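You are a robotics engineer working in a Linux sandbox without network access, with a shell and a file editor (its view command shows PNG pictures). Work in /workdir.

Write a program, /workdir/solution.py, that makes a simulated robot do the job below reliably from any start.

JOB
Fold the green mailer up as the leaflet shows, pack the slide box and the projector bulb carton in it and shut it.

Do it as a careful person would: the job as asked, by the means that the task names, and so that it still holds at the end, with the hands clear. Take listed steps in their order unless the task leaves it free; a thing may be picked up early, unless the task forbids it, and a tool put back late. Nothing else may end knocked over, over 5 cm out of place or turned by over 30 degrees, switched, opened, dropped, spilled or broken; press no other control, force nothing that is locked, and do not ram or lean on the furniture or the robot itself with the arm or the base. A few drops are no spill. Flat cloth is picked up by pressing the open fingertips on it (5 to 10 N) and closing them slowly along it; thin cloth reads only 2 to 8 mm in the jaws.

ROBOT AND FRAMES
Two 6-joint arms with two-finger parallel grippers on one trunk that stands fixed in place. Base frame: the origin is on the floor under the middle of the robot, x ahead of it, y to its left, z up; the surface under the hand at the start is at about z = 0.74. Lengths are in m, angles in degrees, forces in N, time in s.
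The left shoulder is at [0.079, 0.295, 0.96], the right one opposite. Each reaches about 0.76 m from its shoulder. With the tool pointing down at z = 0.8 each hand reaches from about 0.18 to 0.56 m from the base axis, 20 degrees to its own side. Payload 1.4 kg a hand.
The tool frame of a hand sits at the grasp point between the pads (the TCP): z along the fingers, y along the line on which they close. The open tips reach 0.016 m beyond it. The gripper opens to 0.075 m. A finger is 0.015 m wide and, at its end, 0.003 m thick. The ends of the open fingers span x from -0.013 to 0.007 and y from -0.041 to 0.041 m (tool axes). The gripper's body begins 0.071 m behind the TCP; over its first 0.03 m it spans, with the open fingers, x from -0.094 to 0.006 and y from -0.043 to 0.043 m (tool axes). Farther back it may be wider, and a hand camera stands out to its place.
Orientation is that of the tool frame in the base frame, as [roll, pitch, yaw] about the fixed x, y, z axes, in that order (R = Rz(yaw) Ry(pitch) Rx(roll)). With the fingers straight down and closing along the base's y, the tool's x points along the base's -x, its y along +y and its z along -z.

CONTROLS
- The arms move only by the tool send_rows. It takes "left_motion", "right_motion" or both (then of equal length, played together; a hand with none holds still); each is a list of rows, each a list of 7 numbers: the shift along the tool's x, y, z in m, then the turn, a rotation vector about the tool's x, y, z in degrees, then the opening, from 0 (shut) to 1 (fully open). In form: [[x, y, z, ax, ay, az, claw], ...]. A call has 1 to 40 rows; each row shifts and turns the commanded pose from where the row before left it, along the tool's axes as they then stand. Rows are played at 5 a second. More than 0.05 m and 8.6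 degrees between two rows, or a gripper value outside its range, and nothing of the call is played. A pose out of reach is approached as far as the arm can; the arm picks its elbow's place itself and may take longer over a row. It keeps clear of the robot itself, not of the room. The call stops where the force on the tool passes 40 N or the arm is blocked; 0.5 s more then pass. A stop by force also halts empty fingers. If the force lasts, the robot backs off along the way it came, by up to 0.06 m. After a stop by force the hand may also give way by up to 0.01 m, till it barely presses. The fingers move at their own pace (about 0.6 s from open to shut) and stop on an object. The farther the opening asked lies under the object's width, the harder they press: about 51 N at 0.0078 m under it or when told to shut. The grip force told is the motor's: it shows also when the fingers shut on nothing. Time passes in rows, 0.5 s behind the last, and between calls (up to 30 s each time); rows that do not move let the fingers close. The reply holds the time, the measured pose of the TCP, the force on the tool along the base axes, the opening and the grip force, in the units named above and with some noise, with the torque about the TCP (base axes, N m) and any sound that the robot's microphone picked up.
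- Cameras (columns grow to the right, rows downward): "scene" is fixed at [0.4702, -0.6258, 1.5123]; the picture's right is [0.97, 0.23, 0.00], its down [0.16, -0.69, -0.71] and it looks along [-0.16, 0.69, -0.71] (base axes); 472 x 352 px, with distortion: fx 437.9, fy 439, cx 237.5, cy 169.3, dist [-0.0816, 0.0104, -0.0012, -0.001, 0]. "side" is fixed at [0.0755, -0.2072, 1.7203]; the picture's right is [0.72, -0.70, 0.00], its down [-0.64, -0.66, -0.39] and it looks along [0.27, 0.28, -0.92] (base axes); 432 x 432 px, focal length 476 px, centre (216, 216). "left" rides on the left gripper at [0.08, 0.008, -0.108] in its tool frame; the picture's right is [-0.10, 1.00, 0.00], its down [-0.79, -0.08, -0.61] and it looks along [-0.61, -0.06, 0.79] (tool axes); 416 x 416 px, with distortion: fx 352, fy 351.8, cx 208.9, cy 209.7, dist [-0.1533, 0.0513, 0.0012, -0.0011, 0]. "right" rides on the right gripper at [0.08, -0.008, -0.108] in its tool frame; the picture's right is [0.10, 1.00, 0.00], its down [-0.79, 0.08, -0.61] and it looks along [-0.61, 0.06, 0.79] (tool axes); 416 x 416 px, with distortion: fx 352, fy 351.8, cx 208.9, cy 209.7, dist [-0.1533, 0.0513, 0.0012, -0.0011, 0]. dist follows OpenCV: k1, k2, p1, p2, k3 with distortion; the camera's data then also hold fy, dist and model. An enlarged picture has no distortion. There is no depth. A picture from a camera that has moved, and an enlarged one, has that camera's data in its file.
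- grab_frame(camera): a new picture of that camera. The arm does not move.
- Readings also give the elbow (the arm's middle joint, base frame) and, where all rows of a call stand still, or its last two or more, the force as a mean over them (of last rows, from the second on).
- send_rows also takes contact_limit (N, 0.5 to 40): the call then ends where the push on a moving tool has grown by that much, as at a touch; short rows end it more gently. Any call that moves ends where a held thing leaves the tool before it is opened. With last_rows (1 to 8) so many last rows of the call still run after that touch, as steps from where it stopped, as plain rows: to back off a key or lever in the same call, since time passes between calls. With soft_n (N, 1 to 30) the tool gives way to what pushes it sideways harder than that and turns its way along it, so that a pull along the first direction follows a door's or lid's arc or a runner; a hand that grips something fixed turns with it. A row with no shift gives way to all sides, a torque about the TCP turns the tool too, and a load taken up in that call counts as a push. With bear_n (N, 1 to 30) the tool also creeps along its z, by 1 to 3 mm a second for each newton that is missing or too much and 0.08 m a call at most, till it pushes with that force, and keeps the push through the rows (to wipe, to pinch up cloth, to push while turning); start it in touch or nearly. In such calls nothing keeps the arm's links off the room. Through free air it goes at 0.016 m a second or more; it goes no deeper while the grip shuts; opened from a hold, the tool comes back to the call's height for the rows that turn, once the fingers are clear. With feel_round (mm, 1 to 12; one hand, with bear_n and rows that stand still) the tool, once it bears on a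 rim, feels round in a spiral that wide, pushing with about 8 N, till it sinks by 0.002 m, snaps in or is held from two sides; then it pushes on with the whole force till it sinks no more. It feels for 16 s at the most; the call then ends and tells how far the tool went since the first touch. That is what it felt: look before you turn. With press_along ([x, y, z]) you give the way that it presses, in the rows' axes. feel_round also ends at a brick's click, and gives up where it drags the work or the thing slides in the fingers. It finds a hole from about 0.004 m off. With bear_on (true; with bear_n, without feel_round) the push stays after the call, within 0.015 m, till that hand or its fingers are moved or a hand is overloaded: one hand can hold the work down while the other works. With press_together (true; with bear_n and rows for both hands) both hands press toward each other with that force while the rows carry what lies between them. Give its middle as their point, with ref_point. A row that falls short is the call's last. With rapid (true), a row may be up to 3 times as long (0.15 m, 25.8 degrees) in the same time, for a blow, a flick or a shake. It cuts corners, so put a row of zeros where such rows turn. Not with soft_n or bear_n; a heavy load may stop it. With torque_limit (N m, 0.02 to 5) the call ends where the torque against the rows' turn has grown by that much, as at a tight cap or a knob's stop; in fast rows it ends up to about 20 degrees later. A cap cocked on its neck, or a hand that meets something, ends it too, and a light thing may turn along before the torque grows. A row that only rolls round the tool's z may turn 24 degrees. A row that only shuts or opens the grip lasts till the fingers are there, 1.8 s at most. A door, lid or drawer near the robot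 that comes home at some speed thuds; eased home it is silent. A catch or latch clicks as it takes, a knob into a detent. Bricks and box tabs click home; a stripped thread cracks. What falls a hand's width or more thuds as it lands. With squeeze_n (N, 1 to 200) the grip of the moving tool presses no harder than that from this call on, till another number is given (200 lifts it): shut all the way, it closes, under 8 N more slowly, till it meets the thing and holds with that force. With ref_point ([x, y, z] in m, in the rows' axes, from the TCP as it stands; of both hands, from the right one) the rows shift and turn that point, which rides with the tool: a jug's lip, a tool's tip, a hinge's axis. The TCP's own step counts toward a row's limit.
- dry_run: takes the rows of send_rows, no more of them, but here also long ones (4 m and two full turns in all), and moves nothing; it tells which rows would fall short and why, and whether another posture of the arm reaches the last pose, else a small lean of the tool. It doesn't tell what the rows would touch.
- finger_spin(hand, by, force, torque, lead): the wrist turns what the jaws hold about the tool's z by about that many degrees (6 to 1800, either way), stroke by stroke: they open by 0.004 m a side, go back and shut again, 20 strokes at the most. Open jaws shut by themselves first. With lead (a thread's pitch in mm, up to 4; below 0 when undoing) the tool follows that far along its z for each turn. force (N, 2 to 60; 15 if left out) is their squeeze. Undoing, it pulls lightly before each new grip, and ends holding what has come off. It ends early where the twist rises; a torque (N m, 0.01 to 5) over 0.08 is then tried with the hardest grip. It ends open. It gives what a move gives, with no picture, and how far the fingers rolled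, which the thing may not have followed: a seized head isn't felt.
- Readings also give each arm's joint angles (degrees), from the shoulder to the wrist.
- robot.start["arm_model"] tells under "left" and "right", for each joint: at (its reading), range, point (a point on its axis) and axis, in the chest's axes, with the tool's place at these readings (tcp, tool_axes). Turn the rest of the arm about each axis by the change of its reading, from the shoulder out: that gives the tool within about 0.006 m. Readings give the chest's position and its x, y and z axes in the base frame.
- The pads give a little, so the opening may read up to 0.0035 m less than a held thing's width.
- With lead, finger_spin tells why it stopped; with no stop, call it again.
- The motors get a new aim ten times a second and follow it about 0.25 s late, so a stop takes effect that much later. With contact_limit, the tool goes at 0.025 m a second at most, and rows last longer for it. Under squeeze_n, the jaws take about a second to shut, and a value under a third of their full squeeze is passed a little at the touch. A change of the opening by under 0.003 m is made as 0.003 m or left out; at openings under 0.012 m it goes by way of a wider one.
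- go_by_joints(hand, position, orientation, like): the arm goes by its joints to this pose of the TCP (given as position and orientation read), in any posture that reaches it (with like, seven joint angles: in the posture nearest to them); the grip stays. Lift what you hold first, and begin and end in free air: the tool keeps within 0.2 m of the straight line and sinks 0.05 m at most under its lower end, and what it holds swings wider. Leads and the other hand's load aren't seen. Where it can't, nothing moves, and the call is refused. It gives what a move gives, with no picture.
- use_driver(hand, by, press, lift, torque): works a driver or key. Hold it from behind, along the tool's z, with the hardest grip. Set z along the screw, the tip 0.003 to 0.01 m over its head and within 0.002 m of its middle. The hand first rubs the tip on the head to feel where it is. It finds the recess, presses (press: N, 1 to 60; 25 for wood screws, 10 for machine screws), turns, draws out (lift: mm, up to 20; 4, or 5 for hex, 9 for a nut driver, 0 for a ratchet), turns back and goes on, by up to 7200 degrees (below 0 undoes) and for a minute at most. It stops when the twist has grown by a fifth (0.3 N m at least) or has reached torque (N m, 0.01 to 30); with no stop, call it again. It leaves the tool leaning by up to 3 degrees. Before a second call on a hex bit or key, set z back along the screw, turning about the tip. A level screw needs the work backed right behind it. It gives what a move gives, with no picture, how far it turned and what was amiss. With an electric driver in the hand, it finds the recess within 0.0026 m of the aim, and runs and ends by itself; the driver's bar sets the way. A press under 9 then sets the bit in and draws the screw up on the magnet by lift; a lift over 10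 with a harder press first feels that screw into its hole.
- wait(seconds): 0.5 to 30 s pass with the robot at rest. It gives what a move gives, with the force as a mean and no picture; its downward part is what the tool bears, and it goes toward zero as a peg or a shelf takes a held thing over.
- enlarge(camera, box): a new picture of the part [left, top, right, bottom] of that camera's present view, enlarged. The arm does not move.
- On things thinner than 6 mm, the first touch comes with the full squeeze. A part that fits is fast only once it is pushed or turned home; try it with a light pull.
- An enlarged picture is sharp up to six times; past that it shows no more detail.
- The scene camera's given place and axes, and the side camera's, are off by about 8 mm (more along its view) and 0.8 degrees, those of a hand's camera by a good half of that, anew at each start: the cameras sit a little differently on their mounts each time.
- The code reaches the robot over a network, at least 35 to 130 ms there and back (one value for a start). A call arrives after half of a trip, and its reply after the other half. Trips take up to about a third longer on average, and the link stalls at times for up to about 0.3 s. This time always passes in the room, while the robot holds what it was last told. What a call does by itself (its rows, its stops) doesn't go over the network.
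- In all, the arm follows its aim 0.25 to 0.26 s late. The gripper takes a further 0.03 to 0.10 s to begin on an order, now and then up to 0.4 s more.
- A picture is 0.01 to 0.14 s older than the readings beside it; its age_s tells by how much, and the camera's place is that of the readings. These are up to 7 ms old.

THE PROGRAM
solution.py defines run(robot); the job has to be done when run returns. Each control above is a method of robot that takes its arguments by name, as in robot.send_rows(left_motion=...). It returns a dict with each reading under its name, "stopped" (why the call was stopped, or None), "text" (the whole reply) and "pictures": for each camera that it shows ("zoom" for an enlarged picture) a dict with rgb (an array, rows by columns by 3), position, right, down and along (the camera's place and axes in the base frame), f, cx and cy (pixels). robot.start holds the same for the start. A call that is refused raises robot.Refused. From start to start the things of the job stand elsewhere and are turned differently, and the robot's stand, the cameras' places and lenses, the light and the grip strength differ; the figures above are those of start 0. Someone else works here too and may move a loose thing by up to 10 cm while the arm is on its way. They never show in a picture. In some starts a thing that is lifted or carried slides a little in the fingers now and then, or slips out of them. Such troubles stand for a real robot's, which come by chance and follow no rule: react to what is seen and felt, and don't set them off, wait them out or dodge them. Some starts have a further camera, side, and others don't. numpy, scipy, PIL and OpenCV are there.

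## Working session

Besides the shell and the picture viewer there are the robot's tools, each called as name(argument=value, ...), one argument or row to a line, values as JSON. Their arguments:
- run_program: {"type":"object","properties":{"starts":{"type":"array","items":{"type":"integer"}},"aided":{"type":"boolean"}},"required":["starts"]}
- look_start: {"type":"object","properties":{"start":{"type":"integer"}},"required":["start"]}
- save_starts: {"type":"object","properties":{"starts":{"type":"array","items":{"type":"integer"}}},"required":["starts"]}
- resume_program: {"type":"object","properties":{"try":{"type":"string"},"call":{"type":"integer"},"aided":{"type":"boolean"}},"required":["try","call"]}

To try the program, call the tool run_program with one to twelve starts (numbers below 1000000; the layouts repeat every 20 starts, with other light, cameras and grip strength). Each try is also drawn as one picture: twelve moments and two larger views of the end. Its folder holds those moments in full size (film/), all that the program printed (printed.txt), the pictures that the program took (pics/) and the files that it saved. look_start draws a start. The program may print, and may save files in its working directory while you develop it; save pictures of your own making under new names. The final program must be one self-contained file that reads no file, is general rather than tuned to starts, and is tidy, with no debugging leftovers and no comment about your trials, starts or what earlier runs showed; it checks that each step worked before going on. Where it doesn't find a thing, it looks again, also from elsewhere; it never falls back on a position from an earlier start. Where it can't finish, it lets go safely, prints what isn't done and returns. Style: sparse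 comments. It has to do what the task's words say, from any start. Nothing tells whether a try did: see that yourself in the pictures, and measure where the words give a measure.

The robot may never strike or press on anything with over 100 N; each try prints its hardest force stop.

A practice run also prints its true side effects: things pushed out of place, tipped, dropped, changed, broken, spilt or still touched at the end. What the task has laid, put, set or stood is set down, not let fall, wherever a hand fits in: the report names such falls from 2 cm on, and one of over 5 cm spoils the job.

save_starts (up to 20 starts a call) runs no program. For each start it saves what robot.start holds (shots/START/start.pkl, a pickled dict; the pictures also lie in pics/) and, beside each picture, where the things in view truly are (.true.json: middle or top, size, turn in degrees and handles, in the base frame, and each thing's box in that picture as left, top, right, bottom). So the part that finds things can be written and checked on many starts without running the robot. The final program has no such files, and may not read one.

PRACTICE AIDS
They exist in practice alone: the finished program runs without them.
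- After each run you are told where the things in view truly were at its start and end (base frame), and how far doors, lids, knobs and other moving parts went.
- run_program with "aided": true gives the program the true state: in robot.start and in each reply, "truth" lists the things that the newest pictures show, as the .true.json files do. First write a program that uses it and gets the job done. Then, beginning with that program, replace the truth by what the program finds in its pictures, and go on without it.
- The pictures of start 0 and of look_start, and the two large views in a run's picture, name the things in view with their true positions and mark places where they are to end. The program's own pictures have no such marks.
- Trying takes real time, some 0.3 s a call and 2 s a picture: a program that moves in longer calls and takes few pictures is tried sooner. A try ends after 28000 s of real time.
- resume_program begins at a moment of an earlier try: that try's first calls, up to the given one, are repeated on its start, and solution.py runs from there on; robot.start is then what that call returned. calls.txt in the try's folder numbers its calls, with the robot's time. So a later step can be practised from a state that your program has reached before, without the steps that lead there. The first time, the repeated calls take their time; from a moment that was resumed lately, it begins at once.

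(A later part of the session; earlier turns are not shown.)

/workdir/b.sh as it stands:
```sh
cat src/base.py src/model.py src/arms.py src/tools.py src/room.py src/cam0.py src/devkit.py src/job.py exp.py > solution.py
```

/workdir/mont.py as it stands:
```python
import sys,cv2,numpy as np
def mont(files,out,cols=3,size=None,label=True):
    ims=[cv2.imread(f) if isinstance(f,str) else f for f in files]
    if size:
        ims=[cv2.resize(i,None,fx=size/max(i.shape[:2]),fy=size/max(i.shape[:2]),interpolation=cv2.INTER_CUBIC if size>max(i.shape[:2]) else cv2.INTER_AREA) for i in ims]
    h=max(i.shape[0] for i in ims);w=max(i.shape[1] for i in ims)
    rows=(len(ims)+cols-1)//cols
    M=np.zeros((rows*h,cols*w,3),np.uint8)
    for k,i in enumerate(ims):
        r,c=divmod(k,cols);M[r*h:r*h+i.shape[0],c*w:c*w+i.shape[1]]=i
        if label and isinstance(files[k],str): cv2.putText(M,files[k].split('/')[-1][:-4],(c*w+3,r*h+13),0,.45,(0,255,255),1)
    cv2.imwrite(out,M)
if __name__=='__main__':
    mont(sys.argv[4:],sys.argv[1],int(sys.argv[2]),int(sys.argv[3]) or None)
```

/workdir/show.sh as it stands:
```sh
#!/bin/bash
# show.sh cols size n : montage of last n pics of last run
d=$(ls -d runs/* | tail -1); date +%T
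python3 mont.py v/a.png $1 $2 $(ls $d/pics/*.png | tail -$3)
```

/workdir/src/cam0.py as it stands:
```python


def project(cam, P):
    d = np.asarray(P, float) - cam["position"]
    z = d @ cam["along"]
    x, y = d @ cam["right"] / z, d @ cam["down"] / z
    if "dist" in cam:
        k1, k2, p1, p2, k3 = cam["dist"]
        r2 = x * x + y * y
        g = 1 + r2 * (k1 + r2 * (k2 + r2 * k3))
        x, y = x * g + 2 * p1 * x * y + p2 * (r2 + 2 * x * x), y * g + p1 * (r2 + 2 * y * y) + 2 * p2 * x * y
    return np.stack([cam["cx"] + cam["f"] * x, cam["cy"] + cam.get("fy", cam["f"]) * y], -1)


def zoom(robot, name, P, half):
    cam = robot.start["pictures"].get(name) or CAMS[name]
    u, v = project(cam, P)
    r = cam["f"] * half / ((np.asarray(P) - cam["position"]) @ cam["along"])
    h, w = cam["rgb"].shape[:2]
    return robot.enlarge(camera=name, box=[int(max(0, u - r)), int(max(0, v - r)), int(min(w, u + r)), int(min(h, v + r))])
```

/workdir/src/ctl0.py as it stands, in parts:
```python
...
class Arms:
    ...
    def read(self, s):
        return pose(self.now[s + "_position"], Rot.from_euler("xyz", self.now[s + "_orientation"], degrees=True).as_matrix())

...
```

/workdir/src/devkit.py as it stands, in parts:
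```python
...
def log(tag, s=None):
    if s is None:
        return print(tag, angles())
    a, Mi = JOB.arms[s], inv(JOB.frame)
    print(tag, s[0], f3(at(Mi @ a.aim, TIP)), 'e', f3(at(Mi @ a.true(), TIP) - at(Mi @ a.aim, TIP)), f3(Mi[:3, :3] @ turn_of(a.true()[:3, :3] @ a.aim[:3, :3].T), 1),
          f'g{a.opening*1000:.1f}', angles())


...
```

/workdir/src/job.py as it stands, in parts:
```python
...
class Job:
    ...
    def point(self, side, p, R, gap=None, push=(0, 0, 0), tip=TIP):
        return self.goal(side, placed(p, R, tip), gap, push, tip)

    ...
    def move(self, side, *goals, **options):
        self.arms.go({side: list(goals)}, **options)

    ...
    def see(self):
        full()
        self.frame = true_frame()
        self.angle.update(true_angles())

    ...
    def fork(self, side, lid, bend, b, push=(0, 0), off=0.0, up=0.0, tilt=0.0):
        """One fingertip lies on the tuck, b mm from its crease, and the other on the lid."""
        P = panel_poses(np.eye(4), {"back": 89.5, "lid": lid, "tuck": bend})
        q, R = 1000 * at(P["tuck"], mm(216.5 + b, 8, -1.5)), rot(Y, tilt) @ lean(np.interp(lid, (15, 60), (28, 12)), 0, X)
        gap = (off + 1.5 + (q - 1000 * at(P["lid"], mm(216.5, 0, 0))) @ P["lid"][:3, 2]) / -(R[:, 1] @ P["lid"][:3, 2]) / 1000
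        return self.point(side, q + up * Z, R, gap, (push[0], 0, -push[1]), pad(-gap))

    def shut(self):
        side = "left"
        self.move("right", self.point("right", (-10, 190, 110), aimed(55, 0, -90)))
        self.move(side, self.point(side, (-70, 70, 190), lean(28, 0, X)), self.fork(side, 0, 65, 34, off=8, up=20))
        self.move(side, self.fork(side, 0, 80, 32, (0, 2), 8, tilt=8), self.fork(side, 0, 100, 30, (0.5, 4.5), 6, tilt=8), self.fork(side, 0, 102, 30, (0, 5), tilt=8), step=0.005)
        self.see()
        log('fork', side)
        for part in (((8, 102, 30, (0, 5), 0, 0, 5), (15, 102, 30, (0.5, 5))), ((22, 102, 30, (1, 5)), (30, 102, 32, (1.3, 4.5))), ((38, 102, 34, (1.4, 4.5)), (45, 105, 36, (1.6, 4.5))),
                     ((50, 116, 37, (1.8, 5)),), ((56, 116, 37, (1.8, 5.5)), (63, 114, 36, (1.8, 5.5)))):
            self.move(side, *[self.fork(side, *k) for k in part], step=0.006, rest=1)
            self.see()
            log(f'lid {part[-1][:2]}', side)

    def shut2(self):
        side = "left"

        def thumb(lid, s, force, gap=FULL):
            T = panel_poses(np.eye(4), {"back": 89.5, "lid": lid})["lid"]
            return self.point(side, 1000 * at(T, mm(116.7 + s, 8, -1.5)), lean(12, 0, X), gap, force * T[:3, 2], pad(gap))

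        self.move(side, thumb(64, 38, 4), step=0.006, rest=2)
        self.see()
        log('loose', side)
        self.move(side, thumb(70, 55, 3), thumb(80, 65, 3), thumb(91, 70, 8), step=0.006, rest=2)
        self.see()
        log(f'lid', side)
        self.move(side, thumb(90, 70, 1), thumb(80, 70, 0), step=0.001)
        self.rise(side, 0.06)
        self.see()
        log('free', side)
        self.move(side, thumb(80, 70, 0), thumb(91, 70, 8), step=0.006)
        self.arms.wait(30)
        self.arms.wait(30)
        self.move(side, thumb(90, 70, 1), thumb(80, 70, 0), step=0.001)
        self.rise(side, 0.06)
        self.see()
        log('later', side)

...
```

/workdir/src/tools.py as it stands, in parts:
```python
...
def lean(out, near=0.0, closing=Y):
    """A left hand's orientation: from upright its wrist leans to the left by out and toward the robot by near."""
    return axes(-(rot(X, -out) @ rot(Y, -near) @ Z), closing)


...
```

```bash
cd /workdir; python3 - <<'E'
import re
s=open('src/job.py').read()
s=s.replace("((56, 116, 37, (1.8, 5.5)), (63, 114, 36, (1.8, 5.5))))","((56, 116, 37, (1.8, 5.5), 0, 0, -6), (63, 114, 36, (1.8, 5.5), 0, 0, -13)))")
open('src/job.py','w').write(s)
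E
sh b.sh; python3 -c "import ast;ast.parse(open('solution.py').read())"
```

```text
(no output)
```

resume_program(
  try="109_start18",
  call=455,
  aided=true,
)

```text
start 18: the program ran to its end; ended at 742 s after 122 calls; force stops 0; side effects: none; picture: runs/112_start18/film.png
truly, at the start (base frame, m): green mailer middle [0.336, -0.103, 0.741], turned -91.0 degrees; slide box middle [0.49, 0.253, 0.749], turned -8.0 degrees; green mailer inside top [0.34, -0.103, 0.743], turned -91.0 degrees; projector bulb carton middle [0.543, -0.367, 0.749], turned -74.0 degrees; pump strainer middle [0.375, 0.65, 0.904], turned -90.0 degrees; pump housing middle [0.384, 0.642, 0.869], turned -90.0 degrees; pump gasket middle [0.375, 0.65, 0.841], turned -90.0 degrees; scrap tray middle [0.45, 0.415, 0.754], turned -90.0 degrees; worn impeller middle [0.27, 0.46, 0.753], turned -90.0 degrees; pump motor middle [0.375, 0.65, 0.828], turned -90.0 degrees; knurled panel nut middle [0.26, -0.551, 0.755], turned -90.0 degrees; knurled panel nut middle [0.26, -0.609, 0.755], turned -90.0 degrees; cartridge fuse middle [0.321, -0.58, 0.761], turned -90.0 degrees; cartridge fuse middle [0.369, -0.58, 0.761], turned -90.0 degrees; fuse parts board middle [0.35, -0.58, 0.752], turned -90.0 degrees; main plug middle [0.44, -0.58, 0.772], turned -90.0 degrees
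truly, at the end (base frame, m): green mailer middle [0.394, -0.005, 0.741], turned -113.0 degrees; slide box middle [0.4, -0.011, 0.752], turned -114.0 degrees; green mailer inside top [0.397, -0.007, 0.743], turned -113.0 degrees; projector bulb carton middle [0.403, -0.018, 0.771], turned 65.0 degrees; green mailer tuck flap middle [0.425, -0.018, 0.925], turned to 50.0 degrees (shut 90.0, open 0.0); green mailer left lid wing middle [0.448, 0.046, 0.857], turned to 98.3 degrees (shut 90.0, open 0.0); green mailer lid middle [0.443, -0.026, 0.856], turned to -1.4 degrees (shut 90.0, open 0.0); green mailer right lid wing middle [0.393, -0.083, 0.857], turned to 90.2 degrees (shut 90.0, open 0.0); green mailer front wall middle [0.346, 0.015, 0.774], turned to 89.5 degrees (shut 90.0, open 0.0); green mailer left wall top middle [0.425, 0.069, 0.806], turned to 94.3 degrees (shut 90.0, open 0.0); green mailer right wall top middle [0.362, -0.079, 0.806], turned to 92.9 degrees (shut 90.0, open 0.0); green mailer left outer wall middle [0.426, 0.072, 0.774], turned to 89.6 degrees (shut 90.0, open 0.0); green mailer right front ear middle [0.336, -0.067, 0.773], turned to 89.5 degrees (shut 90.0, open 0.0); green mailer right inner wall middle [0.364, -0.075, 0.775], turned to 86.5 degrees (shut 90.0, open 0.0); green mailer right back ear middle [0.389, -0.09, 0.773], turned to 89.4 degrees (shut 90.0, open 0.0); green mailer right outer wall middle [0.361, -0.082, 0.774], turned to 89.6 degrees (shut 90.0, open 0.0)
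truly, parts that move: green mailer right wall top turns from 90 (shut) to 0 (open) degrees: 93.5 at the start, 92.9 to 93.5 on the way, 92.9 at the end; green mailer right outer wall turns from 90 (shut) to 0 (open) degrees: 89.6 at the start, 89.6 to 89.6 on the way, 89.6 at the end; green mailer right inner wall turns from 90 (shut) to 0 (open) degrees: 85.8 at the start, 85.8 to 86.5 on the way, 86.5 at the end; green mailer right lid wing turns from 90 (shut) to 0 (open) degrees: -0 at the start, -0.4 to 172 on the way, 90.2 at the end; green mailer front wall turns from 90 (shut) to 0 (open) degrees: 89.2 at the start, 88.3 to 89.5 on the way, 89.5 at the end; green mailer left lid wing turns from 90 (shut) to 0 (open) degrees: -0.9 at the start, -0.9 to 172 on the way, 98.3 at the end; green mailer lid turns from 90 (shut) to 0 (open) degrees: -0.8 at the start, -6.5 to 1.6 on the way, -1.4 at the end; green mailer left wall top turns from 90 (shut) to 0 (open) degrees: 94.8 at the start, 94.3 to 94.8 on the way, 94.3 at the end
e [-3 0 0] [-0 0 0] g2.7 ba=90 fr=89 Lliwi=99 Lou=90 Lto=95 Rbaea=90 Rin=86 Rou=90 Rto=93 tu=57 | [0.398, -0.01, 0.743] y-3 t2
upright l [-54 47 44] e [-0 -1 1] [-0 -1 -0] g2.7 ba=90 fr=89 Lfrea=90 Lin=85 Lliwi=99 Lou=90 Lto=95 Rbaea=90 Rfrea=90 Rin=86 Rou=90 Rto=93 tu=57 | [0.398, -0.01, 0.742] y-3 t0
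~1 ~2 ~4 ~1 ~2 over r [44 -33 105] e [7 -3 5] [0 -1 -1] g0.0 ba=88 fr=88 Lfrea=90 Lin=85 Lliwi=99 Lou=90 Lto=94 li=-6 Rbaea=89 Rin=86 Rliwi=172 Rou=90 Rto=93 tu=57 | [0.398, -0.01, 0.741] y-3 t0
rest ba=89 fr=88 Lbaea=89 Lin=85 Lliwi=99 Lou=90 Lto=94 li=-1 Rbaea=89 Rfrea=90 Rin=86 Rliwi=98 Rou=90 Rto=93 | [0.398, -0.01, 0.742] y-3 t0
== wing2 done at call 518, t=636
fork l [-13 4 158] e [-9 3 -13] [2 2 -0] g31.5 ba=89 fr=89 Lbaea=89 Lin=85 Lliwi=98 Lou=90 Lto=94 li=-2 Rfrea=89 Rin=86 Rliwi=98 Rou=90 Rto=93 tu=63 | [0.404, -0.01, 0.747] y-25 t6
lid (15, 102) l [15 8 150] e [-5 5 -15] [2 2 -0] g31.5 ba=89 fr=89 Lliwi=98 Lou=90 Lto=94 li=-3 Rfrea=89 Rin=86 Rliwi=98 Rou=90 Rto=93 tu=52 | [0.405, -0.011, 0.753] y-25 t13
lid (30, 102) l [-3 8 132] e [2 3 -11] [1 -0 -0] g38.5 ba=89 fr=89 Lliwi=98 Lou=90 Lto=94 li=-3 Rfrea=89 Rin=86 Rliwi=98 Rou=90 Rto=93 tu=53 | [0.405, -0.011, 0.751] y-25 t11
lid (45, 105) l [-11 8 106] e [5 1 -9] [1 -1 -0] g52.4 ba=89 fr=89 Lfrea=89 Lin=85 Lliwi=98 Lou=90 Lto=94 li=-3 Rfrea=89 Rin=86 Rliwi=98 Rou=90 Rto=93 tu=49 | [0.404, -0.011, 0.747] y-25 t7
lid (50, 116) l [-7 8 94] e [6 0 -10] [0 -1 -1] g55.4 ba=89 fr=89 Lfrea=89 Lin=85 Lliwi=98 Lou=90 Lto=94 li=-3 Rin=86 Rliwi=98 Rto=93 tu=49 | [0.404, -0.011, 0.746] y-25 t5
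lid (63, 114) l [-14 8 81] e [-3 1 -10] [1 1 -0] g55.4 ba=89 fr=89 Lfrea=89 Lin=85 Lliwi=98 Lou=90 Lto=94 li=-1 Rfrea=89 Rin=86 Rliwi=98 Rou=90 Rto=93 | [0.404, -0.011, 0.741] y-25 t0
== shut done at call 551, t=659
loose l [-7 7 83] e [-23 1 -7] [0 4 -0] g75.0 ba=89 fr=89 Lfrea=90 Lin=85 Lliwi=98 Lou=90 Lto=94 li=-1 Rfrea=90 Rin=86 Rliwi=94 Rto=93 | [0.394, -0.005, 0.742] y-23 t0
lid l [-55 8 66] e [-24 5 -15] [1 5 0] g75.0 ba=89 fr=89 Lfrea=90 Lin=85 Lliwi=98 Lou=90 Lto=94 li=1 Rfrea=90 Rin=86 Rou=90 Rto=93 | [0.394, -0.005, 0.741] y-23 t0
free l [-54 8 139] e [-3 -1 2] [-0 -0 0] g75.0 ba=89 fr=89 Lfrea=90 Lin=85 Lliwi=98 Lou=90 Lto=94 li=-1 Rbaea=89 Rfrea=90 Rin=86 Rliwi=91 Rto=93 tu=47 | [0.394, -0.005, 0.741] y-23 t0
later l [-54 8 139] e [-3 -0 2] [0 0 0] g75.0 fr=90 Lliwi=98 Lou=90 Lto=94 li=-1 Rbaea=89 Rfrea=90 Rin=86 Rliwi=90 Rou=90 Rto=93 tu=50 | [0.394, -0.005, 0.741] y-23 t0
== shut2 done at call 577, t=742
```

```bash
cd /workdir; head -20 runs/112_start18/printed.txt; ls runs/112_start18/pics | wc -l; python3 mont.py v/a.png 4 380 $(ls runs/112_start18/pics/*.png | tail -44 | head -16)
```

```text
resuming station 455 0.0
lid pinched r [52 -48 125] e [1 -1 -3] [-1 0 -0] g2.2 ba=90 fr=89 Lfrea=90 Lliwi=-1 Lou=90 Lto=95 Rin=86 Rou=90 Rto=94 | [0.396, -0.01, 0.741] y-2 t0
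~1 over l [8 6 161] e [0 0 -1] [1 -0 0] g0.0 ba=90 fr=89 Lin=85 Lliwi=-1 Lou=90 Lto=95 li=2 Rin=86 Rou=90 Rto=94 tu=103 | [0.395, -0.011, 0.741] y-1 t0
rest ba=90 fr=89 Lin=85 Lliwi=-1 Lou=90 Lto=95 li=1 Rbaea=89 Rin=86 Rou=90 Rto=94 tu=57 | [0.396, -0.011, 0.741] y-1 t0
== tuck done at call 475, t=582
~1 ~4 ~1 ~2 ~3 over l [43 32 105] e [-3 -1 1] [-0 0 -0] g0.0 ba=90 fr=89 Lin=85 Lliwi=172 Lou=90 Lto=95 Rbaea=90 Rin=86 Rou=90 Rto=94 tu=57 | [0.397, -0.01, 0.742] y-2 t0
rest ba=90 fr=90 Lin=85 Lliwi=99 Lou=90 Lto=95 Rbaea=89 Rin=86 Rou=90 Rto=94 tu=57 | [0.397, -0.01, 0.742] y-2 t0
== wing1 done at call 490, t=601
pinched l [-52 48 44] e [-3 0 0] [-0 0 0] g2.7 ba=90 fr=89 Lliwi=99 Lou=90 Lto=95 Rbaea=90 Rin=86 Rou=90 Rto=93 tu=57 | [0.398, -0.01, 0.743] y-3 t2
upright l [-54 47 44] e [-0 -1 1] [-0 -1 -0] g2.7 ba=90 fr=89 Lfrea=90 Lin=85 Lliwi=99 Lou=90 Lto=95 Rbaea=90 Rfrea=90 Rin=86 Rou=90 Rto=93 tu=57 | [0.398, -0.01, 0.742] y-3 t0
~1 ~2 ~4 ~1 ~2 over r [44 -33 105] e [7 -3 5] [0 -1 -1] g0.0 ba=88 fr=88 Lfrea=90 Lin=85 Lliwi=99 Lou=90 Lto=94 li=-6 Rbaea=89 Rin=86 Rliwi=172 Rou=90 Rto=93 tu=57 | [0.398, -0.01, 0.741] y-3 t0
rest ba=89 fr=88 Lbaea=89 Lin=85 Lliwi=99 Lou=90 Lto=94 li=-1 Rbaea=89 Rfrea=90 Rin=86 Rliwi=98 Rou=90 Rto=93 | [0.398, -0.01, 0.742] y-3 t0
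== wing2 done at call 518, t=636
fork l [-13 4 158] e [-9 3 -13] [2 2 -0] g31.5 ba=89 fr=89 Lbaea=89 Lin=85 Lliwi=98 Lou=90 Lto=94 li=-2 Rfrea=89 Rin=86 Rliwi=98 Rou=90 Rto=93 tu=63 | [0.404, -0.01, 0.747] y-25 t6
lid (15, 102) l [15 8 150] e [-5 5 -15] [2 2 -0] g31.5 ba=89 fr=89 Lliwi=98 Lou=90 Lto=94 li=-3 Rfrea=89 Rin=86 Rliwi=98 Rou=90 Rto=93 tu=52 | [0.405, -0.011, 0.753] y-25 t13
lid (30, 102) l [-3 8 132] e [2 3 -11] [1 -0 -0] g38.5 ba=89 fr=89 Lliwi=98 Lou=90 Lto=94 li=-3 Rfrea=89 Rin=86 Rliwi=98 Rou=90 Rto=93 tu=53 | [0.405, -0.011, 0.751] y-25 t11
lid (45, 105) l [-11 8 106] e [5 1 -9] [1 -1 -0] g52.4 ba=89 fr=89 Lfrea=89 Lin=85 Lliwi=98 Lou=90 Lto=94 li=-3 Rfrea=89 Rin=86 Rliwi=98 Rou=90 Rto=93 tu=49 | [0.404, -0.011, 0.747] y-25 t7
lid (50, 116) l [-7 8 94] e [6 0 -10] [0 -1 -1] g55.4 ba=89 fr=89 Lfrea=89 Lin=85 Lliwi=98 Lou=90 Lto=94 li=-3 Rin=86 Rliwi=98 Rto=93 tu=49 | [0.404, -0.011, 0.746] y-25 t5
lid (63, 114) l [-14 8 81] e [-3 1 -10] [1 1 -0] g55.4 ba=89 fr=89 Lfrea=89 Lin=85 Lliwi=98 Lou=90 Lto=94 li=-1 Rfrea=89 Rin=86 Rliwi=98 Rou=90 Rto=93 | [0.404, -0.011, 0.741] y-25 t0
== shut done at call 551, t=659
152
```

View /workdir/v/a.png

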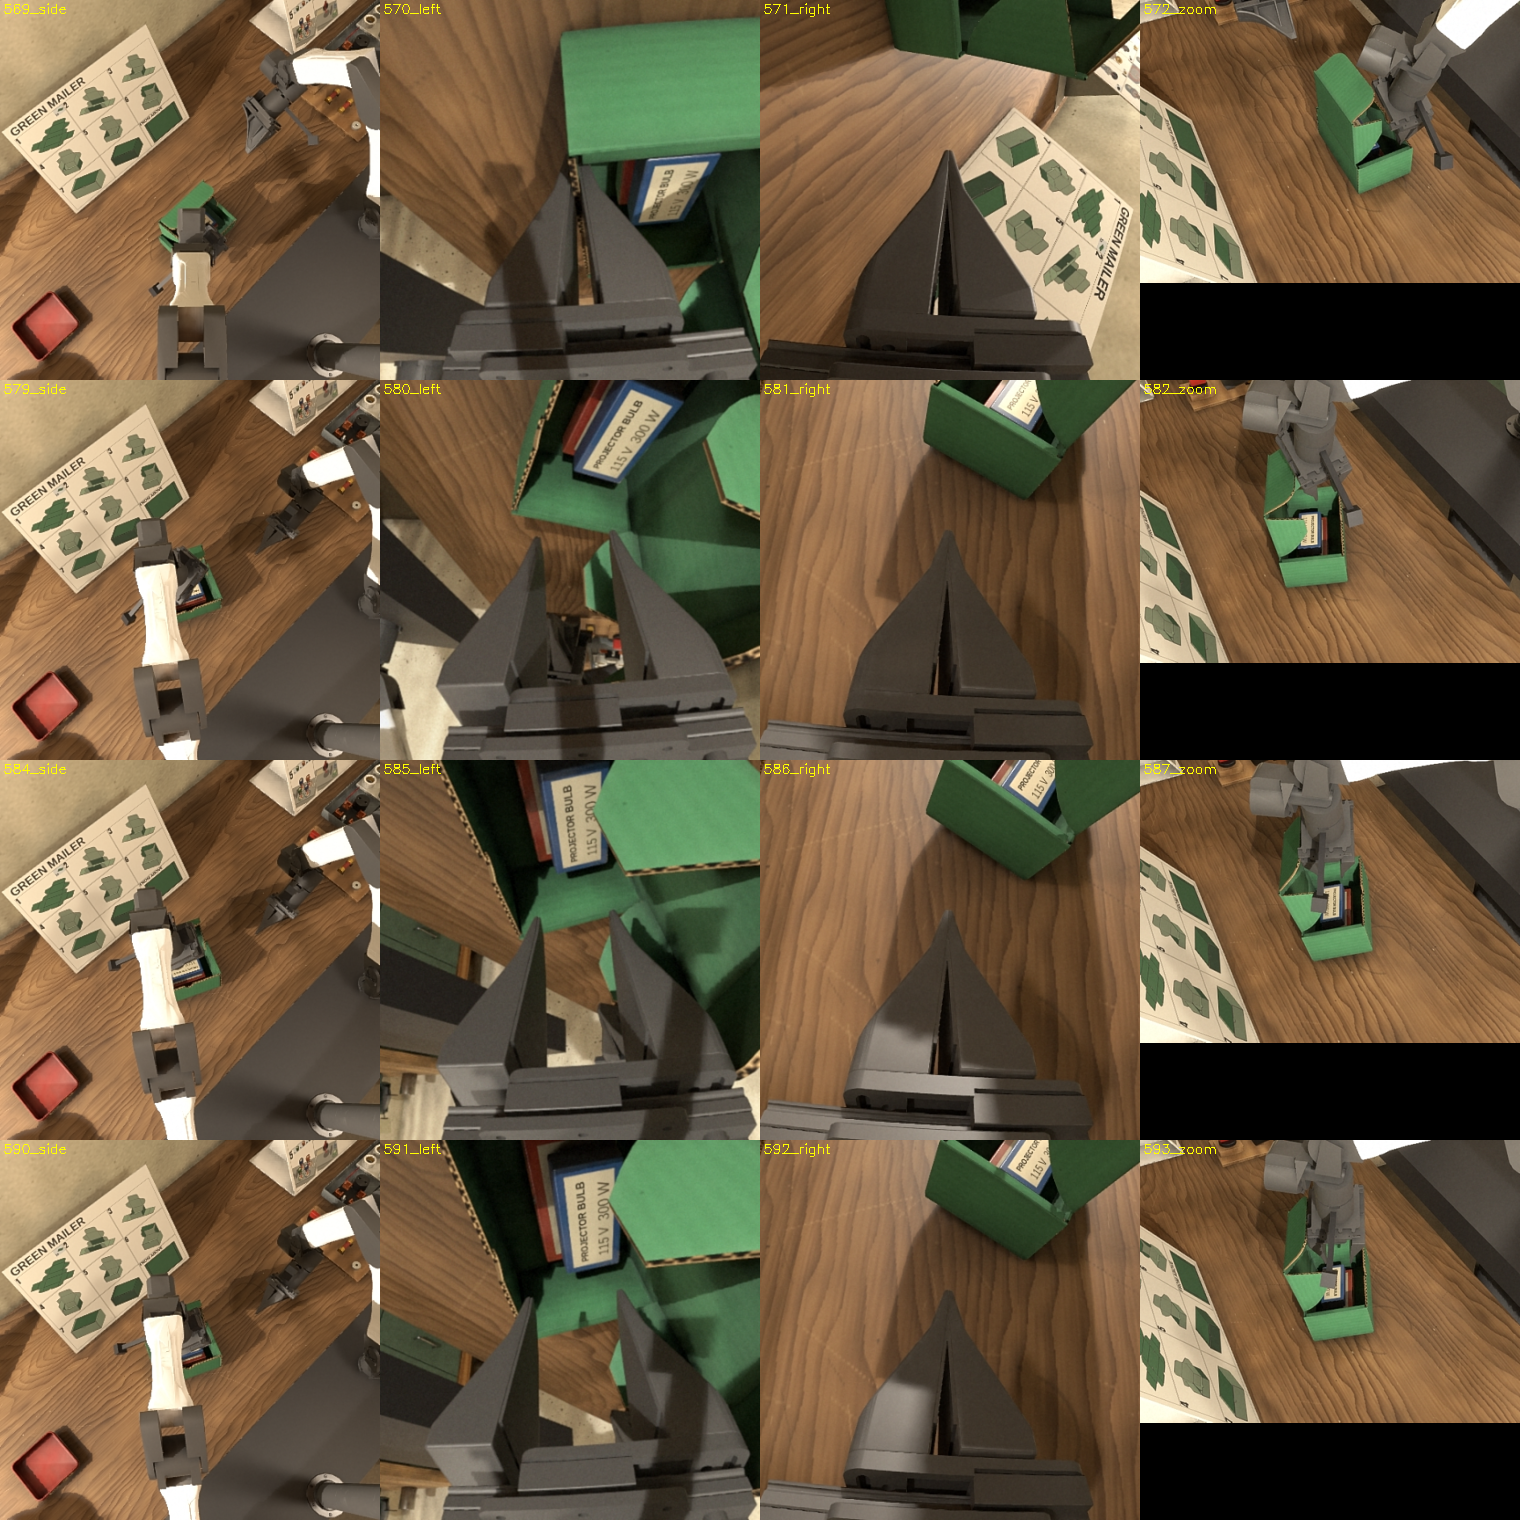

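```bash
cd /workdir; ls runs/112_start18/pics/*.png | sed -n 20,40p | tr '\n' ' '; python3 mont.py v/a.png 4 380 $(ls runs/112_start18/pics/*.png | sed -n 29,40p); sed -n 505,530p runs/112_start18/calls.txt | cut -c1-200
```

```text
runs/112_start18/pics/543_zoom.png runs/112_start18/pics/550_side.png runs/112_start18/pics/551_left.png runs/112_start18/pics/552_right.png runs/112_start18/pics/553_zoom.png runs/112_start18/pics/557_side.png runs/112_start18/pics/558_left.png runs/112_start18/pics/559_right.png runs/112_start18/pics/560_zoom.png runs/112_start18/pics/563_side.png runs/112_start18/pics/564_left.png runs/112_start18/pics/565_right.png runs/112_start18/pics/566_zoom.png runs/112_start18/pics/569_side.png runs/112_start18/pics/570_left.png runs/112_start18/pics/571_right.png runs/112_start18/pics/572_zoom.png runs/112_start18/pics/579_side.png runs/112_start18/pics/580_left.png runs/112_start18/pics/581_right.png runs/112_start18/pics/582_zoom.png 505 627.6 s send_rows
506 627.7 s grab_frame
507 627.8 s grab_frame
508 628.0 s grab_frame
509 628.1 s enlarge
510 630.4 s send_rows
511 631.5 s send_rows
512 631.6 s grab_frame
513 631.9 s grab_frame
514 632.0 s grab_frame
515 632.2 s enlarge
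516 633.6 s send_rows
517 635.4 s send_rows
518 636.5 s wait
519 639.4 s send_rows
520 641.6 s send_rows
521 644.3 s send_rows
522 644.4 s grab_frame
523 644.5 s grab_frame
524 644.7 s grab_frame
525 644.9 s enlarge
526 647.7 s send_rows
527 647.8 s grab_frame
528 648.0 s grab_frame
529 648.1 s grab_frame
530 648.3 s enlarge
```

View /workdir/v/a.png

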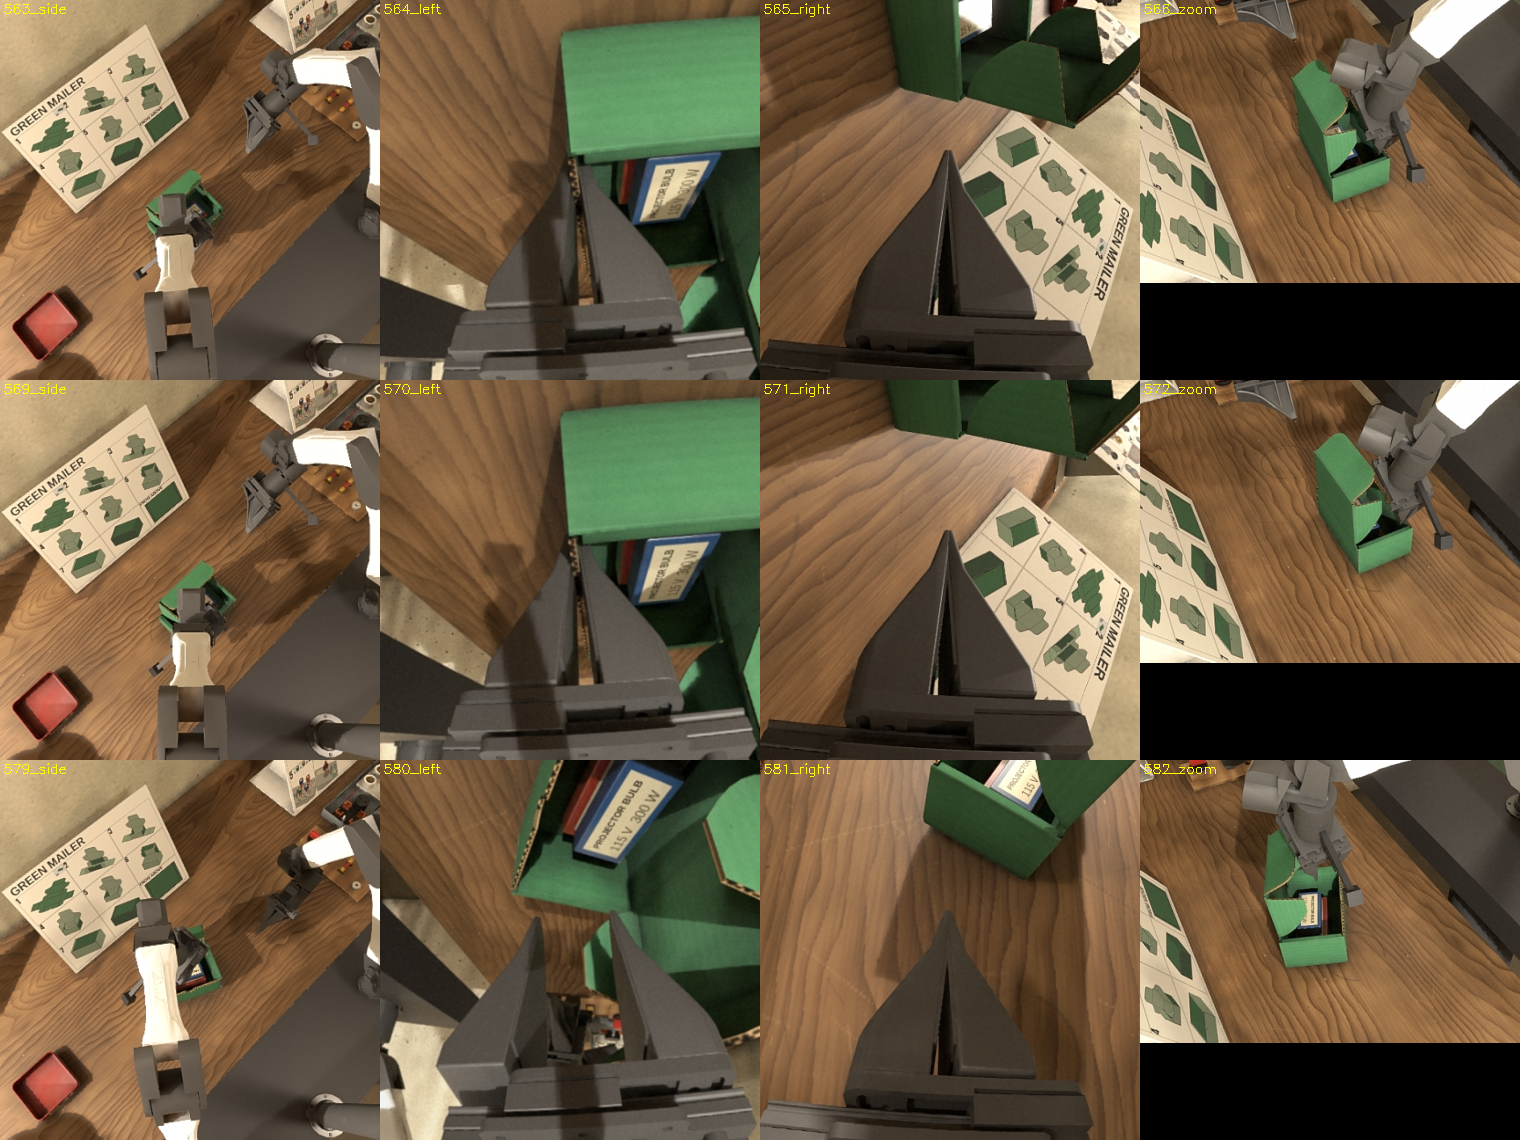

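```bash
cd /workdir; python3 - <<'E'
s=open('src/job.py').read()
s=s.replace("""self.point(side, (-70, 70, 190), lean(28, 0, X)), self.fork(side, 0, 65, 34, off=8, up=20))""","""self.point(side, (-80, 70, 170), lean(28, 0, X)), self.point(side, (-60, 40, 222), lean(28, 0, X)), self.fork(side, 0, 60, 34, off=8, up=38), self.fork(side, 0, 60, 34, off=8, up=10))""")
open('src/job.py','w').write(s)
E
sh b.sh
```

```text
(no output)
```

resume_program(
  try="112_start18",
  call=518,
  aided=true,
)

```text
start 18: the program ran to its end; ended at 744 s after 59 calls; force stops 0; side effects: none; picture: runs/113_start18/film.png
truly, at the start (base frame, m): green mailer middle [0.336, -0.103, 0.741], turned -91.0 degrees; slide box middle [0.49, 0.253, 0.749], turned -8.0 degrees; green mailer inside top [0.34, -0.103, 0.743], turned -91.0 degrees; projector bulb carton middle [0.543, -0.367, 0.749], turned -74.0 degrees; pump strainer middle [0.375, 0.65, 0.904], turned -90.0 degrees; pump housing middle [0.384, 0.642, 0.869], turned -90.0 degrees; pump gasket middle [0.375, 0.65, 0.841], turned -90.0 degrees; scrap tray middle [0.45, 0.415, 0.754], turned -90.0 degrees; worn impeller middle [0.27, 0.46, 0.753], turned -90.0 degrees; pump motor middle [0.375, 0.65, 0.828], turned -90.0 degrees; knurled panel nut middle [0.26, -0.551, 0.755], turned -90.0 degrees; knurled panel nut middle [0.26, -0.609, 0.755], turned -90.0 degrees; cartridge fuse middle [0.321, -0.58, 0.761], turned -90.0 degrees; cartridge fuse middle [0.369, -0.58, 0.761], turned -90.0 degrees; fuse parts board middle [0.35, -0.58, 0.752], turned -90.0 degrees; main plug middle [0.44, -0.58, 0.772], turned -90.0 degrees
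truly, at the end (base frame, m): green mailer middle [0.343, -0.006, 0.741], turned -88.0 degrees; slide box middle [0.346, -0.01, 0.752], turned -89.0 degrees; green mailer tuck flap middle [0.285, -0.008, 0.854], turned to 55.1 degrees (shut 90.0, open 0.0); green mailer lid middle [0.352, -0.006, 0.835], turned to 53.5 degrees (shut 90.0, open 0.0); green mailer left lid wing middle [0.337, 0.062, 0.816], turned to 98.3 degrees (shut 90.0, open 0.0); green mailer right lid wing middle [0.341, -0.075, 0.816], turned to 97.9 degrees (shut 90.0, open 0.0); green mailer front wall middle [0.292, -0.008, 0.774], turned to 90.8 degrees (shut 90.0, open 0.0); green mailer left wall top middle [0.341, 0.074, 0.806], turned to 93.8 degrees (shut 90.0, open 0.0); green mailer right wall top middle [0.345, -0.087, 0.806], turned to 92.3 degrees (shut 90.0, open 0.0); green mailer left outer wall middle [0.34, 0.077, 0.774], turned to 89.6 degrees (shut 90.0, open 0.0); green mailer right inner wall middle [0.345, -0.083, 0.775], turned to 87.1 degrees (shut 90.0, open 0.0); green mailer back wall middle [0.394, -0.005, 0.774], turned to 91.2 degrees (shut 90.0, open 0.0); green mailer right outer wall middle [0.345, -0.09, 0.774], turned to 89.6 degrees (shut 90.0, open 0.0); knurled panel nut middle [0.26, -0.551, 0.755], turned -90.0 degrees; cartridge fuse middle [0.321, -0.58, 0.761], turned -90.0 degrees; fuse parts board middle [0.35, -0.58, 0.752], turned -90.0 degrees
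truly, parts that move: green mailer right wall top turns from 90 (shut) to 0 (open) degrees: 93.5 at the start, 92.3 to 93.5 on the way, 92.3 at the end; green mailer right outer wall turns from 90 (shut) to 0 (open) degrees: 89.6 at the start, 89.6 to 89.6 on the way, 89.6 at the end; green mailer right inner wall turns from 90 (shut) to 0 (open) degrees: 85.8 at the start, 85.8 to 87.1 on the way, 87.1 at the end; green mailer right lid wing turns from 90 (shut) to 0 (open) degrees: -0 at the start, -0.4 to 172 on the way, 97.9 at the end; green mailer front wall turns from 90 (shut) to 0 (open) degrees: 89.2 at the start, 88.3 to 91.2 on the way, 90.8 at the end; green mailer left lid wing turns from 90 (shut) to 0 (open) degrees: -0.9 at the start, -0.9 to 172 on the way, 98.3 at the end; green mailer lid turns from 90 (shut) to 0 (open) degrees: -0.8 at the start, -6.5 to 86.5 on the way, 53.5 at the end; green mailer left wall top turns from 90 (shut) to 0 (open) degrees: 94.8 at the start, 93.8 to 94.8 on the way, 93.8 at the end
resuming wing2 518 0.0
fork l [39 8 158] e [-5 -1 -1] [0 0 0] g32.0 ba=89 fr=89 Lbaea=90 Lin=85 Lliwi=99 Lou=90 Lto=94 li=3 Rin=86 Rliwi=98 Rou=90 Rto=93 tu=105 | [0.355, -0.009, 0.741] y0 t0
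lid (15, 102) l [16 8 150] e [-1 -2 2] [-0 -1 -0] g31.9 ba=91 fr=89 Lliwi=99 Lou=90 Lto=94 li=13 Rin=86 Rliwi=98 Rou=90 Rto=93 tu=109 | [0.355, -0.009, 0.741] y0 t0
lid (30, 102) l [-3 8 132] e [9 -3 7] [-1 -3 0] g38.4 ba=91 fr=89 Lliwi=99 Lou=90 Lto=94 li=17 Rfrea=89 Rin=86 Rliwi=98 Rou=90 Rto=93 tu=115 | [0.355, -0.009, 0.741] y0 t0
lid (45, 105) l [-14 9 106] e [8 -3 10] [-1 -3 0] g50.2 ba=91 fr=90 Lliwi=99 Lou=90 Lto=94 li=30 Rfrea=90 Rin=86 Rliwi=98 Rou=90 Rto=93 tu=115 | [0.357, -0.01, 0.741] y0 t0
lid (50, 116) l [-8 8 94] e [2 -2 14] [-1 -2 -0] g54.5 ba=90 fr=90 Lliwi=99 Lou=90 Lto=94 li=34 Rin=86 Rliwi=98 Rou=90 Rto=93 tu=115 | [0.358, -0.01, 0.742] y0 t0
STOP stopped in row 5 (left hand): the held thing left the tool; the commanded pose is now the measured one
lid (63, 114) l [-17 8 81] e [1 -4 13] [-1 -2 -0] g53.5 ba=90 fr=90 Lliwi=98 Lou=90 Lto=94 li=52 Rfrea=90 Rin=86 Rliwi=98 Rou=90 Rto=93 tu=115 | [0.361, -0.01, 0.741] y0 t0
== shut done at call 551, t=659
loose l [-20 8 83] e [-3 -4 4] [-1 0 -0] g74.9 ba=91 fr=90 Lliwi=98 Lou=90 Lto=94 li=60 Rfrea=90 Rin=87 Rliwi=98 Rou=90 Rto=92 tu=87 | [0.362, -0.01, 0.741] y0 t0
lid l [-44 5 66] e [14 -4 4] [-1 -3 -0] g74.8 ba=91 fr=91 Lin=86 Lliwi=98 Lou=90 Lto=94 li=85 Rin=87 Rliwi=98 Rou=90 Rto=92 tu=55 | [0.351, -0.007, 0.741] y0 t0
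free l [-47 9 139] e [5 4 -3] [1 -1 0] g74.7 ba=91 fr=91 Lin=86 Lliwi=98 Lou=90 Lto=94 li=50 Rin=87 Rliwi=98 Rou=90 Rto=92 tu=59 | [0.344, -0.007, 0.741] y1 t0
later l [-53 8 139] e [3 3 -3] [1 -0 0] g74.7 ba=91 fr=91 Lliwi=98 Lou=90 Lto=94 li=54 Rin=87 Rliwi=98 Rou=90 Rto=92 tu=55 | [0.343, -0.006, 0.741] y2 t0
== shut2 done at call 577, t=744
```

```bash
cd /workdir; python3 - <<'E'
s=open('src/job.py').read()
a=s.index("        for part in (((8, 102, 30"); b=s.index("            self.move(side, *[self.fork(side, *k) for k in part]")
s=s[:a]+"""        for part in (((8, 105, 30, (0, 5), 0, 0, 5), (15, 108, 30, (0, 5.5))), ((22, 110, 30, (0, 6)), (30, 112, 32, (0, 6.5))), ((38, 113, 34, (0, 7), 0, 0, -2), (45, 114, 35, (0.3, 7.5), 0, 0, -4)),
                     ((52, 114, 35, (0.7, 8), 0, 0, -7),), ((59, 114, 35, (1, 8), 0, 0, -12),), ((67, 114, 35, (1.2, 8), 0, 0, -19),)):
"""+s[b:]
a=s.index("        self.move(side, thumb(64, 38, 4)"); b=s.index("        self.move(side, thumb(90, 70, 1), thumb(80, 70, 0), step=0.001)")
s=s[:a]+"""        self.move(side, thumb(70, 52, 7), step=0.006, turn=4, rest=2)
        self.see()
        log('loose', side)
        self.move(side, thumb(80, 60, 6), thumb(91, 65, 10), step=0.006, rest=2)
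        self.see()
        log(f'lid', side)
"""+s[b:]
s=s.replace("thumb(90, 70, 1), thumb(80, 70, 0)","thumb(90, 65, 1), thumb(80, 65, 0)").replace("thumb(80, 70, 0), thumb(91, 70, 8)","thumb(80, 65, 0), thumb(91, 65, 10)")
open('src/job.py','w').write(s)
E
sh b.sh
```

```text
(no output)
```

resume_program(
  try="112_start18",
  call=518,
  aided=true,
)

```text
start 18: the program ran to its end; ended at 744 s after 64 calls; force stops 0; side effects: none; picture: runs/114_start18/film.png
truly, at the start (base frame, m): green mailer middle [0.336, -0.103, 0.741], turned -91.0 degrees; slide box middle [0.49, 0.253, 0.749], turned -8.0 degrees; green mailer inside top [0.34, -0.103, 0.743], turned -91.0 degrees; projector bulb carton middle [0.543, -0.367, 0.749], turned -74.0 degrees; pump strainer middle [0.375, 0.65, 0.904], turned -90.0 degrees; pump housing middle [0.384, 0.642, 0.869], turned -90.0 degrees; pump gasket middle [0.375, 0.65, 0.841], turned -90.0 degrees; scrap tray middle [0.45, 0.415, 0.754], turned -90.0 degrees; worn impeller middle [0.27, 0.46, 0.753], turned -90.0 degrees; pump motor middle [0.375, 0.65, 0.828], turned -90.0 degrees; knurled panel nut middle [0.26, -0.551, 0.755], turned -90.0 degrees; knurled panel nut middle [0.26, -0.609, 0.755], turned -90.0 degrees; cartridge fuse middle [0.321, -0.58, 0.761], turned -90.0 degrees; cartridge fuse middle [0.369, -0.58, 0.761], turned -90.0 degrees; fuse parts board middle [0.35, -0.58, 0.752], turned -90.0 degrees; main plug middle [0.44, -0.58, 0.772], turned -90.0 degrees
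truly, at the end (base frame, m): green mailer middle [0.337, 0.002, 0.741], turned -89.0 degrees; green mailer lid middle [0.337, 0.002, 0.804], turned to 91.5 degrees (shut 90.0, open 0.0); green mailer front wall middle [0.285, 0.001, 0.774], turned to 89.2 degrees (shut 90.0, open 0.0); green mailer tuck flap middle [0.288, 0.001, 0.773], turned to 88.1 degrees (shut 90.0, open 0.0); green mailer left wall top middle [0.336, 0.082, 0.806], turned to 93.8 degrees (shut 90.0, open 0.0); green mailer right wall top middle [0.338, -0.078, 0.806], turned to 92.2 degrees (shut 90.0, open 0.0); green mailer left lid wing middle [0.338, 0.071, 0.781], turned to 98.4 degrees (shut 90.0, open 0.0); green mailer right lid wing middle [0.34, -0.067, 0.781], turned to 98.0 degrees (shut 90.0, open 0.0); green mailer left outer wall middle [0.336, 0.086, 0.774], turned to 89.6 degrees (shut 90.0, open 0.0); green mailer right front ear middle [0.309, -0.079, 0.773], turned to 89.4 degrees (shut 90.0, open 0.0); green mailer right inner wall middle [0.338, -0.074, 0.775], turned to 87.1 degrees (shut 90.0, open 0.0); green mailer back wall middle [0.388, 0.003, 0.774], turned to 91.1 degrees (shut 90.0, open 0.0); green mailer right outer wall middle [0.338, -0.082, 0.774], turned to 89.6 degrees (shut 90.0, open 0.0); knurled panel nut middle [0.26, -0.551, 0.755], turned -90.0 degrees; cartridge fuse middle [0.321, -0.58, 0.761], turned -90.0 degrees; fuse parts board middle [0.35, -0.58, 0.752], turned -90.0 degrees
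truly, parts that move: green mailer left wall top turns from 90 (shut) to 0 (open) degrees: 94.5 at the start, 93.8 to 94.5 on the way, 93.8 at the end; green mailer left lid wing turns from 90 (shut) to 0 (open) degrees: 98.7 at the start, 98.4 to 98.7 on the way, 98.4 at the end; green mailer left inner wall turns from 90 (shut) to 0 (open) degrees: 84.9 at the start, 84.9 to 85.4 on the way, 85.4 at the end; green mailer left outer wall turns from 90 (shut) to 0 (open) degrees: 89.6 at the start, 89.6 to 89.6 on the way, 89.6 at the end; green mailer front wall turns from 90 (shut) to 0 (open) degrees: 89.1 at the start, 89.1 to 89.5 on the way, 89.2 at the end; green mailer left back ear turns from 90 (shut) to 0 (open) degrees: 89.4 at the start, 89.4 to 89.5 on the way, 89.5 at the end; green mailer tuck flap turns from 90 (shut) to 0 (open) degrees: 57.2 at the start, 57.2 to 115.2 on the way, 88.1 at the end; green mailer lid turns from 90 (shut) to 0 (open) degrees: -1.1 at the start, -1.1 to 91.5 on the way, 91.5 at the end
resuming wing2 518 0.0
fork l [39 8 158] e [-6 -2 -0] [0 0 -0] g32.1 ba=89 fr=89 Lbaea=90 Lin=85 Lliwi=99 Lou=90 Lto=94 li=3 Rbaea=89 Rin=86 Rliwi=98 Rou=90 Rto=93 tu=105 | [0.355, -0.009, 0.741] y0 t0
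lid (15, 108) l [17 8 147] e [-3 -2 0] [-0 -0 -0] g31.8 ba=91 fr=89 Lliwi=99 Lou=90 Lto=94 li=14 Rin=86 Rliwi=98 Rou=90 Rto=93 tu=114 | [0.355, -0.009, 0.741] y0 t0
lid (30, 112) l [0 8 128] e [-2 -2 2] [-0 -1 -0] g36.9 ba=91 fr=89 Lliwi=99 Lou=90 Lto=94 li=28 Rin=86 Rliwi=98 Rou=90 Rto=93 tu=115 | [0.355, -0.009, 0.741] y0 t0
lid (45, 114) l [-11 8 106] e [-4 -2 -1] [0 -0 -0] g45.4 ba=91 fr=90 Lliwi=99 Lou=90 Lto=94 li=47 Rfrea=90 Rin=86 Rliwi=98 Rou=90 Rto=93 tu=115 | [0.356, -0.009, 0.741] y0 t0
lid (52, 114) l [-12 8 97] e [-5 -2 -3] [0 -0 -0] g46.5 ba=91 fr=90 Lliwi=98 Lou=90 Lto=94 li=57 Rfrea=90 Rin=86 Rliwi=98 Rou=90 Rto=93 tu=115 | [0.356, -0.009, 0.741] y0 t0
lid (59, 114) l [-16 8 88] e [-7 -1 -5] [0 1 -1] g49.9 ba=91 fr=90 Lfrea=90 Lin=85 Lliwi=98 Lou=90 Lto=94 li=69 Rfrea=90 Rin=86 Rliwi=98 Rou=90 Rto=93 tu=108 | [0.357, -0.009, 0.741] y0 t0
lid (67, 114) l [-18 7 78] e [-8 -2 -5] [-0 1 -0] g49.9 ba=91 fr=90 Lfrea=90 Lin=85 Lliwi=98 Lou=90 Lto=94 li=78 Rfrea=90 Rin=86 Rliwi=98 Rto=93 tu=106 | [0.358, -0.008, 0.741] y0 t0
== shut done at call 556, t=661
loose l [-19 1 85] e [-19 6 -9] [1 3 -0] g75.0 ba=91 fr=89 Lfrea=90 Lin=85 Lliwi=98 Lou=90 Lto=94 li=86 Rfrea=90 Rin=87 Rliwi=98 Rou=90 Rto=92 tu=93 | [0.344, -0.001, 0.741] y0 t0
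lid l [-43 6 66] e [0 0 1] [1 -1 0] g75.0 ba=91 fr=89 Lfrea=90 Lin=85 Lliwi=98 Lou=90 Lto=94 li=92 Rfrea=90 Rin=87 Rliwi=98 Rto=92 tu=88 | [0.337, 0.002, 0.741] y1 t0
free l [-49 8 138] e [-0 2 0] [0 -0 0] g75.0 ba=91 fr=89 Lfrea=90 Lin=85 Lliwi=98 Lou=90 Lto=94 li=92 Rfrea=90 Rin=87 Rliwi=98 Rou=90 Rto=92 tu=88 | [0.337, 0.002, 0.741] y1 t0
later l [-49 8 138] e [0 2 1] [0 -1 -0] g75.0 ba=91 fr=89 Lliwi=98 Lou=90 Lto=94 li=92 Rfrea=89 Rin=87 Rliwi=98 Rou=90 Rto=92 tu=88 | [0.337, 0.002, 0.741] y1 t0
== shut2 done at call 582, t=744
```

```bash
cd /workdir
./show.sh 4 380 4
```

```text
03:30:37
```

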